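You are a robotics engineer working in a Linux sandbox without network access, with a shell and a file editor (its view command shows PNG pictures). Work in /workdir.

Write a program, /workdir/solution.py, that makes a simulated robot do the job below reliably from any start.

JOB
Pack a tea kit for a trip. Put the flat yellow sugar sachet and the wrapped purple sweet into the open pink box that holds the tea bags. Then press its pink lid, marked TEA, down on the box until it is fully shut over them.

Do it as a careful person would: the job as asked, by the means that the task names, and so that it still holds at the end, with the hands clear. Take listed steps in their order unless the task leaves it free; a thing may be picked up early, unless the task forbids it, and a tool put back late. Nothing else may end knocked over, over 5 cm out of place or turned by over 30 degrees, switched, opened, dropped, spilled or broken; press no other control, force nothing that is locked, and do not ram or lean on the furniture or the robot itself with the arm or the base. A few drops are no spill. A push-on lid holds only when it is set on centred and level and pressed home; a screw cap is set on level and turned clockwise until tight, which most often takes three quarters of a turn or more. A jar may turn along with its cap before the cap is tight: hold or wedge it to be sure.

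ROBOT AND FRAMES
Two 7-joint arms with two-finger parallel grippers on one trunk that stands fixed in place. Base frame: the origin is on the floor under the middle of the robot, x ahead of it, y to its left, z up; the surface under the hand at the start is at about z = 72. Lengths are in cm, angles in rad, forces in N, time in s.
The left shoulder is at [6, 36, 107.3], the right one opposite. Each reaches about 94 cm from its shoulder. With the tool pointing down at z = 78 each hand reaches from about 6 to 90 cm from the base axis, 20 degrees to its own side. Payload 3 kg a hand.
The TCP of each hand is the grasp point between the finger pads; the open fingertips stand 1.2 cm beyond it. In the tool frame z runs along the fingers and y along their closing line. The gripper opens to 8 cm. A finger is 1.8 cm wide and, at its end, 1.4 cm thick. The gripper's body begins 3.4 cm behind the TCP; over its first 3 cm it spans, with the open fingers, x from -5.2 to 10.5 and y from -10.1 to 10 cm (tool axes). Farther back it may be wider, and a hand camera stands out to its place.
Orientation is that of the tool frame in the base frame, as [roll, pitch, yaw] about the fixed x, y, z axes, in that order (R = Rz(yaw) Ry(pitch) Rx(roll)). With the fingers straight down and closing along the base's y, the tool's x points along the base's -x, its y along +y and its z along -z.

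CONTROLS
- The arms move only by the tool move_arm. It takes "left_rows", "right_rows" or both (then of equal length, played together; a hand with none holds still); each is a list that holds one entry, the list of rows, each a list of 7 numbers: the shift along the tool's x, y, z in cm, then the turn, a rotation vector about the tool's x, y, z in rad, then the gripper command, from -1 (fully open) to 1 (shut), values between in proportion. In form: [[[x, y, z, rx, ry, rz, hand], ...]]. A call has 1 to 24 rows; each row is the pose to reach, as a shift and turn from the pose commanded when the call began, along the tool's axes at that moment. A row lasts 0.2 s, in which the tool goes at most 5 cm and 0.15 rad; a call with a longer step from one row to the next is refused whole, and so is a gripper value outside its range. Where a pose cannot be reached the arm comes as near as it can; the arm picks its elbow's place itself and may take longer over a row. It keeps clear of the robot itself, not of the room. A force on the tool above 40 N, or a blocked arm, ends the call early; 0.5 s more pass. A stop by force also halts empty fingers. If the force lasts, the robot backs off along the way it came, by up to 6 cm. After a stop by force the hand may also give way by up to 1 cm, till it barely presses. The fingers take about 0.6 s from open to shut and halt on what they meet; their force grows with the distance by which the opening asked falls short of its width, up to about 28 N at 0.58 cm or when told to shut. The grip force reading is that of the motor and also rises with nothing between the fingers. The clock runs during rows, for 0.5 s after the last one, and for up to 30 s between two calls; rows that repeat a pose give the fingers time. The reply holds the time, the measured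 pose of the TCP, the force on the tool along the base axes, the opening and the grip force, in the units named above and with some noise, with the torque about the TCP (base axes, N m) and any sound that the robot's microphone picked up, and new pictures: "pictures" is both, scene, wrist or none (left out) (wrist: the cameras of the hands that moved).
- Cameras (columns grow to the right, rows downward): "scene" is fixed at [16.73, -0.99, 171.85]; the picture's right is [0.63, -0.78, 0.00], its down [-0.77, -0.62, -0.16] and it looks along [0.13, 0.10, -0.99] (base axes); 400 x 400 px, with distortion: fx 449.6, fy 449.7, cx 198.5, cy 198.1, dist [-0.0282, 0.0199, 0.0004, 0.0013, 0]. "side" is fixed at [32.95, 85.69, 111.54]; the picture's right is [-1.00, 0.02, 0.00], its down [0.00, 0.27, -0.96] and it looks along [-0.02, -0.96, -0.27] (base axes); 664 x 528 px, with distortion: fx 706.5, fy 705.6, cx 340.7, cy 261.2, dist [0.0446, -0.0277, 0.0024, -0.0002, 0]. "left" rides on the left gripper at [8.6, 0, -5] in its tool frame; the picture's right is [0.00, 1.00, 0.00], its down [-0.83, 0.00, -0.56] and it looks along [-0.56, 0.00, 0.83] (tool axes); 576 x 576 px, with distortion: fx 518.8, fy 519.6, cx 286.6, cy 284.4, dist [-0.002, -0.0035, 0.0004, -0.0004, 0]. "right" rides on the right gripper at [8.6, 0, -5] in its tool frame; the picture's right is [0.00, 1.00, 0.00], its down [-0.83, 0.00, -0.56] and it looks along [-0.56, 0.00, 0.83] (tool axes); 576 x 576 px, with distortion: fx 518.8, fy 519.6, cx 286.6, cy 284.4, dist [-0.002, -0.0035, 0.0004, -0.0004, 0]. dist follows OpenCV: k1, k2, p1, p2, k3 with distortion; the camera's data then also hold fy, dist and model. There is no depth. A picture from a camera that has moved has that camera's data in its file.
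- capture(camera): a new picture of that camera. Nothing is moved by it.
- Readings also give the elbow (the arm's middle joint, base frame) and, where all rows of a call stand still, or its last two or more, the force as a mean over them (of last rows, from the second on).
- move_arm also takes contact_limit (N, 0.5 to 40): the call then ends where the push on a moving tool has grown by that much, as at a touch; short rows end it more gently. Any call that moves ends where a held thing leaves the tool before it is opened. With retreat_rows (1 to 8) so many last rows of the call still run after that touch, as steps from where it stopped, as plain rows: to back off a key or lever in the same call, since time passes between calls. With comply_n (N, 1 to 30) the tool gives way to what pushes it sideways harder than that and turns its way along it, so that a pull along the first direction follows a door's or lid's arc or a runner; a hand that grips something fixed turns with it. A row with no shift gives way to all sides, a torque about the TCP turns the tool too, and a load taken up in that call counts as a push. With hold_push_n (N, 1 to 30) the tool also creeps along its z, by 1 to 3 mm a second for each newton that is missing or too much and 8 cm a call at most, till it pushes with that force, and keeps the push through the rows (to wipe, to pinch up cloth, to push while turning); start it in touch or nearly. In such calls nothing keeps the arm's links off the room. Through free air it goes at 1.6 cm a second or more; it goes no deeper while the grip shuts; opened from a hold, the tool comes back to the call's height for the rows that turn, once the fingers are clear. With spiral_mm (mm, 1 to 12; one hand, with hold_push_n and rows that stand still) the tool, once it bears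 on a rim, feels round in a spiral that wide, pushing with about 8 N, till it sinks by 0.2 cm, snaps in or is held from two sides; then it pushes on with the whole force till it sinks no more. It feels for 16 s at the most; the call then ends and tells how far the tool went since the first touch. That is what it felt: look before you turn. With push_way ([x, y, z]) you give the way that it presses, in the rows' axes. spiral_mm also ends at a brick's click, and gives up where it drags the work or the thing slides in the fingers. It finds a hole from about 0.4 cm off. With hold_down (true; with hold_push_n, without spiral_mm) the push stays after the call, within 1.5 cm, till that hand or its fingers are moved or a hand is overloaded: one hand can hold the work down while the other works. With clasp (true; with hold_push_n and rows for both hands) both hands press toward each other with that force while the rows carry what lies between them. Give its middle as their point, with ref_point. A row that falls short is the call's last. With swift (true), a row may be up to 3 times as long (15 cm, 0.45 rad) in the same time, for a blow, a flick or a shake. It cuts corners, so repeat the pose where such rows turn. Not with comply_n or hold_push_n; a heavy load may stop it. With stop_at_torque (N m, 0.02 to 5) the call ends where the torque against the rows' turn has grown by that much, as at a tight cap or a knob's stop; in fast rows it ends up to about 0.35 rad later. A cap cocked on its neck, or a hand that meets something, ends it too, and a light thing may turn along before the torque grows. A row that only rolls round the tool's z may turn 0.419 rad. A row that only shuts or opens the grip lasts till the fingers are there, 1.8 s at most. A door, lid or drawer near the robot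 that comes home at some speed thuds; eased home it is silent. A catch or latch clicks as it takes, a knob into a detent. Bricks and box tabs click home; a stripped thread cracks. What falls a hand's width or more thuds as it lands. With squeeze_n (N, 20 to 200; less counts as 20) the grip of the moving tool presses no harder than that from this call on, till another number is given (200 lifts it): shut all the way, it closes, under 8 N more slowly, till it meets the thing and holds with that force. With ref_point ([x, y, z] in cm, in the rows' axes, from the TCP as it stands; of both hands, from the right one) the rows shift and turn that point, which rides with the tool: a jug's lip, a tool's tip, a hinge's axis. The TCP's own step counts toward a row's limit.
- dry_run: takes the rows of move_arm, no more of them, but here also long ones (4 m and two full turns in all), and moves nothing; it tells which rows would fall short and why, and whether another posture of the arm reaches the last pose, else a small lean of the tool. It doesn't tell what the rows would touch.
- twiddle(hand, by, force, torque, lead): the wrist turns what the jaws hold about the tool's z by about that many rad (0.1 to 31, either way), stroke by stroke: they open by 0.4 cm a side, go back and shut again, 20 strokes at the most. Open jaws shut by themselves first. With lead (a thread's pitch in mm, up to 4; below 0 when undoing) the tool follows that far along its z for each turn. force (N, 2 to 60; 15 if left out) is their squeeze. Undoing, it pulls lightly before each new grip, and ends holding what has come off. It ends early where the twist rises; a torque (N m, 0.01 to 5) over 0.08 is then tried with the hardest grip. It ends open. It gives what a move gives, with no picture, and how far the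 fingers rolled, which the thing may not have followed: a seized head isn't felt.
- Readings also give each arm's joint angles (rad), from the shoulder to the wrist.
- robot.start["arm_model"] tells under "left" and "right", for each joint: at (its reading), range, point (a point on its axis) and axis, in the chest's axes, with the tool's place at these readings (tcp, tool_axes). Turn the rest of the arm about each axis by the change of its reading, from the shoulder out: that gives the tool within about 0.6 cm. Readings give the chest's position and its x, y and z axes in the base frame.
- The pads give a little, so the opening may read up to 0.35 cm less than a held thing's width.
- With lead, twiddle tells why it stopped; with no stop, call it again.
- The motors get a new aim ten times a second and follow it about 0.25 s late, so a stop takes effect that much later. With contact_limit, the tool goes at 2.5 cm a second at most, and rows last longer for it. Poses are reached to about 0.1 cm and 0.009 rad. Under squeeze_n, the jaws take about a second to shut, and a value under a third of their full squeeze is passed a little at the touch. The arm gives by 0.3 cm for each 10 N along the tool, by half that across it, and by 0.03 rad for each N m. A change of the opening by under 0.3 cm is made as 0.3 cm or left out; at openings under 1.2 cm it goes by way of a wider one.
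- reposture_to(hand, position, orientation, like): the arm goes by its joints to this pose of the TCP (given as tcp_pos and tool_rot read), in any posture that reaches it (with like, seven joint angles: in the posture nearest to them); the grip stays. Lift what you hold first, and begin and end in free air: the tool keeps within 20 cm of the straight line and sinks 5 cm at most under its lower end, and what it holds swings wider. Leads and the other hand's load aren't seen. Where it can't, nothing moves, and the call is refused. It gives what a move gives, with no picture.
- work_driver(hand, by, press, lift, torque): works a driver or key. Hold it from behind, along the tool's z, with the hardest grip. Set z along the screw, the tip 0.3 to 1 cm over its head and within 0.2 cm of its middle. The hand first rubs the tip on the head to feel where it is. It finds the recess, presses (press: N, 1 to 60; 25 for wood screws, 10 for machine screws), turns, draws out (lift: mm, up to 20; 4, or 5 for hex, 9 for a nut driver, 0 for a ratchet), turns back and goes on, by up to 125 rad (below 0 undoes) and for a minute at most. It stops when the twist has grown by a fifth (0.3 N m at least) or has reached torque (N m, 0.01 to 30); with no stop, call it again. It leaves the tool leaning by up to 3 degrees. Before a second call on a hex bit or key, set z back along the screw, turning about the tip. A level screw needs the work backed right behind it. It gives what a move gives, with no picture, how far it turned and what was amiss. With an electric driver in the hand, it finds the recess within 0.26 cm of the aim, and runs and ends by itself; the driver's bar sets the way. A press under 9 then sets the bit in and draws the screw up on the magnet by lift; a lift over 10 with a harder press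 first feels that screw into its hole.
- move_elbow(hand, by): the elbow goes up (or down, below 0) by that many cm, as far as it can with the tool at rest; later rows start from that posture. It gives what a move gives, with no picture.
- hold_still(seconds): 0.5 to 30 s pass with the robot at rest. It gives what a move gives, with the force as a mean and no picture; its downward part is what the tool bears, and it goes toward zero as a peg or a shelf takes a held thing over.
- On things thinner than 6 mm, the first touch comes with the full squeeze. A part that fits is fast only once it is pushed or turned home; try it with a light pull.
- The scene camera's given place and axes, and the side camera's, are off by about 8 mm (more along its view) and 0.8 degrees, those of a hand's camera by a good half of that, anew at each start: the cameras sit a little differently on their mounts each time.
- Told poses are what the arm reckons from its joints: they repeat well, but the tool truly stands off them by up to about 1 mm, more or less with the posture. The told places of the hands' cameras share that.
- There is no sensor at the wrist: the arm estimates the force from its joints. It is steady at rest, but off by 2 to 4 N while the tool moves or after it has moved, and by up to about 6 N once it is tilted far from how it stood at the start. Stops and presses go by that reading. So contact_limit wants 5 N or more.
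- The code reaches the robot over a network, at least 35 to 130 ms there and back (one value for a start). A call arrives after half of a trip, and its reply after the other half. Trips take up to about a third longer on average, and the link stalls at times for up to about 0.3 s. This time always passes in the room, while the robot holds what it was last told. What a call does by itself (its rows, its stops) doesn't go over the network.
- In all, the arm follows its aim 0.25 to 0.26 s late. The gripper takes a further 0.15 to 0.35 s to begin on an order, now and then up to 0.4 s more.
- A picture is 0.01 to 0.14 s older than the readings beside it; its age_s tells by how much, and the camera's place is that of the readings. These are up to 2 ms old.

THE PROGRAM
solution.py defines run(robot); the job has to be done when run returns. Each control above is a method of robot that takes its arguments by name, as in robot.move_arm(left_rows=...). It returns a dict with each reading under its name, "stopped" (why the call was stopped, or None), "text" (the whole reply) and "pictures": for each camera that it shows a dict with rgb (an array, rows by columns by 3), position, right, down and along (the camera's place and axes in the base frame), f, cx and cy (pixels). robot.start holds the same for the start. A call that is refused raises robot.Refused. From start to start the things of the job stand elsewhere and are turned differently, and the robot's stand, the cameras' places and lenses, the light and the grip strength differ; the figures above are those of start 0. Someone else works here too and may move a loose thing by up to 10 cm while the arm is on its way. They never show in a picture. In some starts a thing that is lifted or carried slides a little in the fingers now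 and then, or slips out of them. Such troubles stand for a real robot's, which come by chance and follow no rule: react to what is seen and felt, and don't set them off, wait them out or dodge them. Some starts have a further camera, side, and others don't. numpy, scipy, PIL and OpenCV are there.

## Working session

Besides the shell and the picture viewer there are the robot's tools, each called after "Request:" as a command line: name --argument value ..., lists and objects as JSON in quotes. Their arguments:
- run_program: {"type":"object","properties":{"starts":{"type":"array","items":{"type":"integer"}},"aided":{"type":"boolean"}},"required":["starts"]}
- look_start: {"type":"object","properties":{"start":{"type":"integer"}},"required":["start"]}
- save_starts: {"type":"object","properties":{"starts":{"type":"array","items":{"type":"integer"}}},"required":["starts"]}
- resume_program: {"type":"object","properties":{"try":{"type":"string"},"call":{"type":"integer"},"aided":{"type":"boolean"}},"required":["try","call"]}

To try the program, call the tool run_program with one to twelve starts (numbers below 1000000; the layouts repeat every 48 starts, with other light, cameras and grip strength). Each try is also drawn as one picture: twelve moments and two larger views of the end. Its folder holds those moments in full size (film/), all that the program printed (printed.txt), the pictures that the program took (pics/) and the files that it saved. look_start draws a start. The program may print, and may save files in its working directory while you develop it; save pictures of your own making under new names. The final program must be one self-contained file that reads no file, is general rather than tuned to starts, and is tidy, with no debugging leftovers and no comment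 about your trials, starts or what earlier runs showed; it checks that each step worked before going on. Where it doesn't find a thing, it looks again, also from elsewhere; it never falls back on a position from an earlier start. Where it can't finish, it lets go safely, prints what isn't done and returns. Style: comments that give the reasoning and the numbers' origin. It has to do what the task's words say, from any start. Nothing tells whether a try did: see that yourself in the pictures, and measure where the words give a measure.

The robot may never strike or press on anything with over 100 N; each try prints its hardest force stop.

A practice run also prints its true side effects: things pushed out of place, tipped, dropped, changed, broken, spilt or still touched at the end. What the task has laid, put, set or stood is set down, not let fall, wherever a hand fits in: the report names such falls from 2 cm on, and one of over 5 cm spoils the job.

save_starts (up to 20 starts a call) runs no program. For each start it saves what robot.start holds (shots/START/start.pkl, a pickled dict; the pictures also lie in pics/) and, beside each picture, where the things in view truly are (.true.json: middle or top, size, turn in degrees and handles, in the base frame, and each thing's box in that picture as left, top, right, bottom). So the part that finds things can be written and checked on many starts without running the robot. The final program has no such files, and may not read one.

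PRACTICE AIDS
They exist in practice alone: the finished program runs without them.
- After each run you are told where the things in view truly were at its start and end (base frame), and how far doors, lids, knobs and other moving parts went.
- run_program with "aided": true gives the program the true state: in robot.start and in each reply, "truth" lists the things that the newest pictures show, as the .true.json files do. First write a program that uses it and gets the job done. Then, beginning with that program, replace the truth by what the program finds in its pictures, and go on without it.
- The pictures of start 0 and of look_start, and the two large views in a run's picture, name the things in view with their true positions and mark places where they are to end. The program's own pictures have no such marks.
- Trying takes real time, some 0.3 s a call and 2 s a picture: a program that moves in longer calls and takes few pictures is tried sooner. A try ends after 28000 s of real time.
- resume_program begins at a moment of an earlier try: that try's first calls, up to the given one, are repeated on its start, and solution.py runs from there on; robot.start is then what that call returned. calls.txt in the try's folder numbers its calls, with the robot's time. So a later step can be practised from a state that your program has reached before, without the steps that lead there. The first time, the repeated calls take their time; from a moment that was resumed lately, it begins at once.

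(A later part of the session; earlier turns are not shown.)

```bash
cd /workdir && sed -n 1010,1320p solution.py
```

```text
        where, options = self.places[name], []
        low_things = [self.places[thing] for thing in (BOX, LID) if thing in self.places]
        above_all = ON_BOX if name == LID else TABLE + 2.5       # on or in the box, the fingers feel their way
        for (shift, turn), flip in product(GRASPS[name], (0, np.pi)):
            grasp, opening = upright(shift, 0, 0, turn + flip), opening_for(name, turn)
            gap = self.around.clearance(where @ grasp, opening) if where[2, 3] < above_all else np.inf
            merit = min(gap, 0.4) - 0.05 * abs(shift) - 0.25 * abs(turn) - self.drawbacks(where @ grasp)
            tips = LOW_TIPS
            if name == SWEET and self.around.overhangs(where @ grasp, low_things):
                # High fingertips hold the sweet's body, but ride over the thin ends of its wrapper.
                merit, tips = (merit, HIGH_TIPS) if abs(turn) <= 0.5 else (merit - 0.5, LOW_TIPS)
            options.append((merit, grasp, opening, tips))
        return max(options, key=lambda option: option[0])

    def choose_push(self, name):
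        """The push along one of a thing's axes that best frees it: the hand's first and last pose, or None."""
        around, where, options = self.around, self.places[name], []
        half = SHAPES[name][:, :2].max(0)
        twists = np.pi / 2 * np.arange(4)
        for quarter, side, twist, length in product(range(4), (0, -0.7, 0.7), twists, (3, 5, 7, 9, 11)):
            way, rear = where @ upright(0, 0, 0, quarter * np.pi / 2), half[quarter % 2]
            path = [way @ upright(x - rear, side, 0, twist) for x in np.linspace(-2.3, length - 1.2, 4)]
            gap = min(*(around.clearance(hand, 0.0) for hand in path),
                      around.gap(around.to_any, way, 0, length + rear, 0, 0))
            end = way @ upright(length, 0, 0, -quarter * np.pi / 2)
            freed = around.room_for(name, end)          # the fingers need 3
            merit = (5 * (min(gap, 0.4) - self.drawbacks(path[0])) + 4 * min(freed, 0.5) + min(freed, 3.2)
                     - 0.15 * length - abs(side) - 3 * self.off_table(end[:2, 3]))
            if gap > -0.1:
                options.append((merit, path[0], path[-1]))
        return max(options, key=lambda option: option[0])[1:] if options else None

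    def push_free(self, name):
        """Slide a thing along the table with the shut fingers, if there is room; the step then begins anew."""
        arm, push = self.arm, self.choose_push(name)
        if push is None:
            return
        first, last = push
        # A leaning lid is met just under its middle.
        z = FINGERTIP + max(self.places[name][2, 3] - 0.3, TABLE + (LOW_TIPS if name == SACHET else HIGH_TIPS))
        self.failed.append(first)
        arm.opening = 0.0
        arm.travel(at_height(first, HOVER), HOVER)
        arm.move(at_height(first, z), 0.2, contact_limit=TOUCH)
        arm.move(at_height(last, z), 0.3, contact_limit=TOUCH)
        arm.move(at_height(last @ offset(step_of(np.linalg.inv(last) @ first) * 0.1), z + 0.3))
        arm.rise_to(HOVER, 1.0)
        self.places[name] = pose(self.places[name][:3, 3] + 0.8 * (last - first)[:3, 3], self.places[name][:3, :3])
        raise Setback(f"the {name} had to be pushed free first")

    def reach_level(self, name):
        """Lower the open fingers round a thing, measuring it again on the way. Returns its pose in the hand."""
        arm, base = self.arm, self.places[name][2, 3]
        merit, grasp, opening, tips = self.choose_grasp(name)
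        if merit < -0.4:
            self.push_free(name)
        self.failed.append(self.places[name] @ grasp)       # until it has proved good
        arm.opening = opening
        arm.travel(at_height(self.places[name] @ grasp, HOVER), HOVER)
        if base == TABLE:
            arm.move(at_height(self.look_again(name) @ grasp, TABLE + 6.3), 1.0, contact_limit=TOUCH)
            arm.settle(at_height(self.look_again(name) @ grasp, TABLE + 6.3), 0.1)
        hand = self.places[name] @ grasp
        arm.move(at_height(hand, base + 3.0), 0.4, contact_limit=TOUCH)
        arm.settle(at_height(hand, base + 3.0), 0.06 if name == LID else 0.1)
        if base == TABLE:
            if arm.feel(TABLE + FINGERTIP + tips, 0.2) and arm.at[2, 3] > TABLE + FINGERTIP + HIGH_TIPS + 0.1:
                raise Setback(f"something is in the way beside the {name}")
        elif arm.feel(base + FINGERTIP - 0.3, 0.05):        # what it lies on may stop the fingers
            arm.rise_to(arm.at[2, 3] + 0.1)
        return upright(-grasp[0, 3] * grasp[0, 0], 0, base - arm.at[2, 3], 0)

    def reach_rolled(self, lid):
        """The same for a lid that leans against the box: the hand rolls toward its slope.

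        Rolled by over 0.38, the lower finger meets the table before it is beside the skirt, and a lid
        that is a further 0.28 out of line may be squeezed out; that one is better pushed off. Hooked
        over the box's wall, where a push would drag the box along, the lid slopes by only 0.63.
        """
        arm, options = self.arm, []
        for (shift, _), flip in product(GRASPS[LID], (0, np.pi)):
            middle = lid @ upright(shift, 0, LID_HEIGHT / 2, flip)
            slope, yaw = np.arcsin(middle[2, 1]), np.arctan2(-middle[0, 1], middle[1, 1])
            rolled = upright(*middle[:3, 3], yaw) @ offset([0, 0, 0, np.clip(slope, -0.38, 0.38), 0, 0])
            # The fingertips go from 2.15 short of the lid's middle to 0.3 beyond its underside.
            way = [rolled @ upright(0, 0, FINGERTIP + z, 0) for z in (2.15, -0.85)]
            gap = min(self.around.rolled_clearance(hand, self.places[BOX]) for hand in way)
            options.append((min(gap, 0.4) - 0.05 * abs(shift) - self.drawbacks(way[1]) - (abs(slope) > 0.66), *way))
        merit, before, hand = max(options, key=lambda option: option[0])
        if merit < -0.2:
            self.push_free(LID)
        self.failed.append(hand)
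        arm.opening = WIDE_OPEN
        arm.travel(at_height(levelled(before), HOVER), HOVER)
        arm.move(at_height(before, HOVER))
        arm.move(before, 0.4, contact_limit=TOUCH)
        arm.settle(before, 0.08)
        arm.follow(arm.line(hand, 0.15), contact_limit=TOUCH)
        if (np.linalg.inv(hand) @ arm.at)[2, 3] > 0.3:          # the table stops the lower finger by up to 0.15
            arm.move(before, 0.4)
            raise Setback("something is in the way beside the lid")
        return np.linalg.inv(arm.at) @ lid

    def pick(self, name):
        """Take a thing, and check after a short lift that it came along."""
        where = self.survey(name)
        arm, leaning = self.arm, name == LID and TABLE < where[2, 3] < ON_BOX
        self.held = self.reach_rolled(where) if leaning else self.reach_level(name)
        self.holding = name
        self.off_slope = name == SACHET and where[2, 3] > TABLE
        if name == SACHET:
            arm.pinch()
        else:
            arm.grip(0.0, squeeze_n=20)         # the least there is
        self.look(lifted=False)
        arm.rise_to(arm.at[2, 3] + 2.0, 0.5)
        self.look()
        self.failed.pop()

    def hand_for(self, place):
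        """The level hand pose that has the held thing over a place, with its lowest point at that height."""
        lowest = apply(self.held, SHAPES[self.holding] * [1, 1, 0])[:, 2].min()
        return at_height(place @ np.linalg.inv(levelled(self.held)), place[2, 3] - lowest)

    def carry_to(self, place):
        """Carry the held thing to over a place; returns that place, turned the way the wrist prefers."""
        arm, around = self.arm, self.around
        if abs(arm.polar(self.hand_for(place))[3]) > np.pi / 2:
            place = place @ upright(0, 0, 0, np.pi)
        goal = self.hand_for(at_height(place, LOW_CARRY))
        # The lid and the fingers on it reach 5.7 from its middle.
        gap = min(around.gap(around.to_tall, hand @ self.held, 0, 0, 0, 0) for hand in arm.swing(goal, 0))
        # Hanging askew by 0.5 rad, an end of the sachet is 2.5 lower than its middle.
        height = (HIGH_CARRY if gap < 6.7 else LOW_CARRY) + 2.5 * self.off_slope
        goal = self.hand_for(at_height(place, height))
        arm.travel(goal, goal[2, 3])
        return place

    def let_go(self):
        """Open by only 0.7, as the box's walls leave no more room, and rise clear."""
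        arm, name = self.arm, self.holding
        self.places[name] = upright(*(arm.at @ self.held)[:2, 3], TABLE, yaw_of(arm.at))
        self.holding = None
        if name in IN_BOX and apart(self.places[name], self.places[BOX]) < NEAR_BOX:
            self.contents = None
        arm.grip(min(arm.width + 0.7, WIDE_OPEN))
        arm.rise_to(max(arm.at[2, 3] + 2.0, TABLE + 7.0), 1.0)

    def free_place(self):
        """A place near the held thing's last, where any grasp has room and one arm reaches it and the box."""
        arm, around, origin = self.arm, self.around, self.places[self.holding]
        spots = around.spots
        onward = np.max([other.room(spots) for other in self.arms if self.reaches_box(other)], 0)
        reach = np.minimum(arm.room(spots), onward)
        # The hand's body reaches 10.5 from its middle, the lid with the fingers 7.
        margin = np.min([around.to_tall - 10.5, around.to_any - 7.0, reach], 0)
        merit = (np.minimum(margin, 2.5) - 0.02 * np.linalg.norm(spots - origin[:2, 3], axis=-1)
                 - 10 * (self.off_table(spots) + np.maximum(0.7 - reach, 0.0)))
        for spot in spots[::4, ::4].reshape(-1, 2)[np.argsort(-merit[::4, ::4], None)[:1000]]:
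            place = upright(*spot, TABLE, yaw_of(origin))
            if min(around.room_for(self.holding, place), around.clearance(self.hand_for(place), arm.width + 0.7)) > 0.3:
                return place
        return at_height(origin, TABLE)

    def lay_aside(self, at_once=False):
        """Set the held thing down at a free place or, if the way there is barred, right where it is."""
        arm = self.arm
        place = at_height(levelled(arm.at @ self.held), TABLE) if at_once else self.carry_to(self.free_place())
        self.look()
        if not arm.feel(self.hand_for(place)[2, 3] + 1.0, 0.3):
            arm.feel(self.hand_for(place)[2, 3] + 0.05, 0.05)
        self.let_go()

    def fetch(self, name):
        """End up holding a thing squarely, in a hand that reaches the box."""
        self.pick(name)
        by_its_ends = name == SWEET and self.arm.width > 2.2
        askew = self.off_slope or by_its_ends or tilt_of(self.held) > 0.1
        # Beside the sweet, the fingers have only 0.4 to spare at the box's wall.
        off_middle = abs(self.held[0, 3]) > (0.4 if name == SWEET else 1.2)
        if askew or off_middle or not self.reaches_box(self.arm):
            raise Setback(f"the {name} has to be laid down and taken anew")

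    # ------------------------------------------------------------ packing

    def line_up(self, place, heights, within):
        """Bring the held thing over a place in the box's frame, measuring again at each height."""
        arm = self.arm
        place = np.linalg.inv(self.places[BOX]) @ self.carry_to(self.places[BOX] @ place)
        for height in heights:
            self.check_box()
            goal = at_height(self.places[BOX] @ place, TABLE + height) @ np.linalg.inv(self.held)
            arm.move(goal, 1.0, contact_limit=TOUCH)
        arm.settle(goal, within)
        return place

    def pack(self, name):
        """Set a thing down on the tea bags and see that it lies inside."""
        if self.is_packed(name):
            return
        self.fetch(name)
        arm = self.arm
        self.line_up(IN_BOX[name], (RIM + 1.0, RIM + 1.0), 0.06)
        z = TABLE + IN_BOX[name][2, 3] - self.held[2, 3]
        if arm.feel(z, 0.25) and arm.at[2, 3] > z + 0.45:       # on the rim, the sweet stops 0.7 short
            raise Setback(f"the {name} caught on the box")
        self.check_box()
        self.let_go()
        if not self.is_packed(name):
            raise Setback(f"the {name} does not lie inside the box")

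    def set_lid_on(self):
        """Set the lid on, centred and level, and push it home while it is still in the fingers."""
        for name in IN_BOX:         # does nothing unless one of them has come out again
            self.pack(name)
        self.fetch(LID)
        arm = self.arm
        place = self.line_up(np.eye(4), (RIM + 0.5, RIM + 0.3), 0.04)
        for _ in range(3):
            self.check_box()
            # Seen from this side, a lid that sits true seems 0.045 short of the box's middle.
            aim = at_height(self.places[BOX] @ place, TABLE + RIM + 0.3) @ upright(-0.045, 0, 0, 0)
            error = step_of(np.linalg.inv(arm.at @ self.held) @ aim)
            arm.settle(aim @ np.linalg.inv(self.held))
            if abs(error * [1, 1, 0, 3, 3, 4]).max() < 0.07:
                break
        home = TABLE + SHUT_HEIGHT - LID_HEIGHT
        arm.snapped = False
        touched = arm.feel(home - self.held[2, 3] - 0.3, 0.05)
        if not arm.snapped:
            self.check_box()
            lid = arm.at @ self.held
            # The skirt slides on freely to 0.2 above home; riding on the rim it stays 0.45 higher.
            if not touched or lid[2, 3] > home + 0.4 or tilt_of(lid) > 0.025:
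                arm.rise_to(arm.at[2, 3] + 1.0, 0.2)
                self.contents = None        # one of them may be in its way
                raise Setback("the lid did not slide over the rim")
        arm.feel(arm.at[2, 3] - 1.0, 0.05, 18.0)        # the task gives 6 to 30 N for a push fit
        self.lid_on = True
        self.let_go()

    def press_lid(self):
        """Press on the lid's middle with the shut fingers, and feel how high it then stands."""
        arm, top = self.arm, TABLE + SHUT_HEIGHT + FINGERTIP
        arm.grip(0.0)
        arm.travel(at_height(nearest([self.places[BOX]], arm.at), HOVER), HOVER)
        arm.feel(top + 0.3, 0.2)
        arm.feel(arm.at[2, 3] - 1.6, 0.07, 25.0)        # the arm gives by 1.2 under that force
        proud = arm.at[2, 3] - top
        arm.rise_to(HOVER, 1.0)
        if not arm.snapped and abs(proud) > 0.18:       # before it snaps, the lid stands 0.2 proud
            self.lid_on = False
            raise Setback("the lid is not fully shut")

    def shut(self):
        """The lid counts as shut if it was heard to snap and is seen on the box; else it is pressed once more."""
        if not self.lid_on:
            self.set_lid_on()
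        arm = self.arm
        arm.travel(arm.above(self.places[BOX], TABLE + 15.0))
        where, support = fit(SHUT_BOX, arm.look(), self.places[BOX])
        if support > 0.6:
            self.places[BOX] = upright(*where[:2, 3], TABLE, yaw_of(where))
        if not arm.snapped or support <= 0.6:
            self.press_lid()

    # ------------------------------------------------------------ the whole

    def insist(self, step, *arguments):
        """Repeat a step after each setback; tells whether it worked in the end."""
        searches = 0
        for _ in range(TRIES):
            try:
                step(*arguments)
                return True
            except self.setbacks as why:
                print(f"Setback: {why}.")
                searches += isinstance(why, NotFound)
            self.recover()
            if searches == 2:
                break
        return False

    def recover(self):
        """End up over everything with an empty hand: a held thing would block the camera's view."""
        for attempt in range(TRIES):
            with suppress(*self.setbacks):
                if self.holding:
                    self.look()             # if it has slipped out, this notes where
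                    self.lay_aside(at_once=attempt >= 2)
                if self.arm and self.arm.at[2, 3] < HOVER:
                    self.arm.rise_to(HOVER, 1.0)
                return


def run(robot):
    job = Job(robot)
    shut = (job.insist(job.find, BOX) and job.insist(job.pack, SACHET) and job.insist(job.pack, SWEET)
            and job.insist(job.shut))
    job.insist(job.use, None)
    if shut:
        print("Done: the sachet and the sweet are in the tea box and its lid is shut.")
    else:
        missing = [f"the {name} is not known to be packed; " for name in IN_BOX if name not in (job.contents or ())]
        print(f"Not done: {''.join(missing)}the tea box is not shut.")
```

View /workdir/runs/061_start10010/film.png

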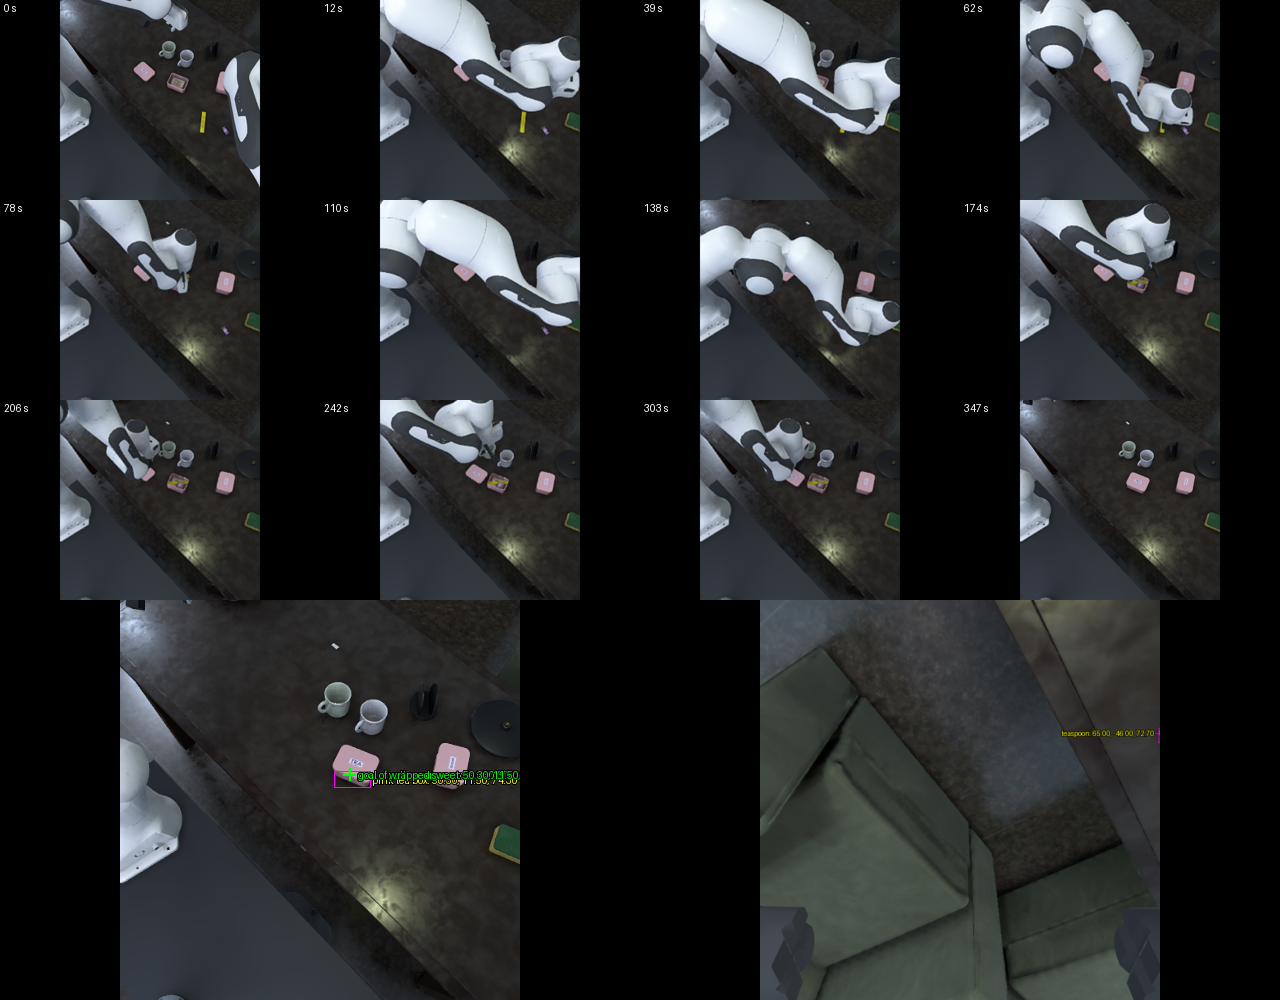

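```bash
cd /workdir && for d in runs/061_*; do echo "$d: $(tail -11 $d/calls.txt | awk '{printf "%s ", $2}')"; done; ls runs/061_start10010/pics | wc -l; ls runs/061_start10010/pics | grep png | tr '\n' ' '; cat tools/mont.py; cat tools/endst.py
```

```text
runs/061_start10010: 325.5 331.1 331.9 336.9 338.1 339.1 340.3 341.1 341.9 343.7 346.5 
runs/061_start11011: 236.7 241.8 242.6 246.8 248.1 249.1 250.5 251.3 252.2 254.1 257.5 
runs/061_start12012: 256.7 262.1 262.8 267.7 268.9 269.9 271.1 271.8 272.6 274.5 278.1 
runs/061_start13013: 227.3 232.2 233.0 237.2 238.2 239.4 240.6 241.5 242.3 244.2 247.8 
runs/061_start14014: 228.2 233.2 233.9 238.6 239.5 240.7 241.9 242.6 243.4 245.2 249.1 
runs/061_start15015: 235.4 239.9 240.8 243.9 245.2 246.5 247.7 248.6 249.4 251.2 254.9 
runs/061_start16016: 248.4 253.4 254.2 258.9 260.3 261.5 262.7 263.4 264.2 266.1 269.8 
runs/061_start17017: 230.0 234.9 235.8 240.5 242.5 243.5 244.8 245.6 246.4 248.1 252.5 
runs/061_start18018: 301.6 307.1 307.8 310.9 311.8 312.8 313.9 314.6 315.4 317.2 320.9 
runs/061_start7007: 241.3 247.0 247.8 253.0 254.0 255.2 256.4 257.2 258.1 259.8 263.7 
runs/061_start8008: 233.1 238.1 238.8 242.9 243.9 245.1 246.2 247.0 247.8 249.8 253.8 
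runs/061_start9009: 232.3 237.3 238.1 242.4 243.7 244.8 246.1 246.8 247.7 249.5 253.9 
150
000_left.png 000_right.png 000_scene.png 000_side.png 004_scene.png 006_left.png 009_left.png 011_left.png 014_left.png 016_left.png 019_left.png 021_left.png 025_left.png 028_left.png 031_left.png 033_left.png 037_left.png 039_left.png 050_left.png 052_left.png 057_left.png 059_left.png 063_left.png 069_left.png 071_left.png 074_left.png 076_left.png 079_left.png 081_left.png 084_left.png 086_left.png 089_left.png 091_left.png 096_left.png 098_left.png 102_left.png 104_left.png 108_left.png 114_left.png 117_left.png 119_left.png 122_left.png 124_left.png 127_left.png 129_left.png 131_left.png 135_left.png 138_left.png 142_left.png 144_left.png 148_left.png 154_left.png 156_left.png 159_left.png 161_left.png 164_left.png 166_left.png 168_left.png 173_left.png 175_left.png 176_left.png 179_left.png 188_left.png 191_left.png 193_left.png 195_left.png 198_left.png 200_left.png 204_left.png 206_left.png 210_left.png 212_left.png 217_left.png 219_left.png 226_left.png import sys,cv2,numpy as np
def mont(ims,cols,size=None,labels=None):
    if size: ims=[cv2.resize(i,size,interpolation=cv2.INTER_AREA if size[0]<i.shape[1] else cv2.INTER_CUBIC) for i in ims]
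    ims=[i.copy() for i in ims]
    if labels:
        for i,l in zip(ims,labels): cv2.putText(i,str(l),(3,14),0,0.5,(0,255,255),1)
    while len(ims)%cols: ims.append(np.zeros_like(ims[0]))
    return np.vstack([np.hstack(ims[i:i+cols]) for i in range(0,len(ims),cols)])
if __name__=='__main__':
    out,cols,w=sys.argv[1],int(sys.argv[2]),int(sys.argv[3]); fs=sys.argv[4:]
    ims=[cv2.imread(f) for f in fs]
    cv2.imwrite(out,mont(ims,cols,(w,int(w*ims[0].shape[0]/ims[0].shape[1])),[f[-26:] for f in fs]))
from lib import *
for d in sorted(glob.glob(f'/workdir/runs/{sys.argv[1]}*')):
    L=log(d[14:]); last={}
    for t,r in L:
        for x in r.get('truth',[]):
            if 'centre' in x: last[x['name']]=x
    b=last['pink tea box']; B=upright(*b['centre'][:2],72,np.radians(b['yaw']))
    print(d[14:],*[f"{n.split()[-1]} {apply(np.linalg.inv(B),np.array(last[n]['centre'])).round(1)} t{last[n].get('tilt')} top {last[n].get('foot_top_z',[0,last[n].get('top_z')])[1]}" for n in ('yellow sugar sachet','wrapped sweet','pink tea box lid')],sep=' | ')
```

```bash
cd /workdir && python3 tools/mont.py tmp/b.png 6 300 $(for n in 148 154 156 159 161 164 166 168 173 175 176 179 188 191 193 195 198 200; do echo runs/061_start10010/pics/${n}_left.png; done); ls runs/061_start18018/pics | grep png | tr '\n' ' '
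```

```text
000_left.png 000_right.png 000_scene.png 000_side.png 003_scene.png 005_right.png 008_right.png 010_right.png 014_right.png 016_right.png 019_right.png 021_right.png 025_right.png 028_right.png 031_right.png 033_right.png 037_right.png 039_right.png 050_right.png 052_right.png 056_right.png 059_right.png 062_right.png 069_right.png 071_right.png 074_right.png 076_right.png 079_right.png 081_right.png 084_right.png 086_right.png 089_right.png 091_right.png 096_right.png 098_right.png 099_right.png 103_right.png 112_right.png 115_right.png 118_right.png 120_right.png 124_right.png 126_right.png 131_right.png 133_right.png 136_right.png 139_right.png 142_right.png 148_right.png 150_right.png 152_right.png 154_right.png 159_left.png 161_left.png 164_left.png 166_left.png 168_left.png 170_left.png 174_left.png 176_left.png 178_left.png 180_left.png 184_left.png 186_left.png 191_left.png 193_left.png 196_left.png 198_left.png 202_left.png 205_left.png 211_left.png 
```

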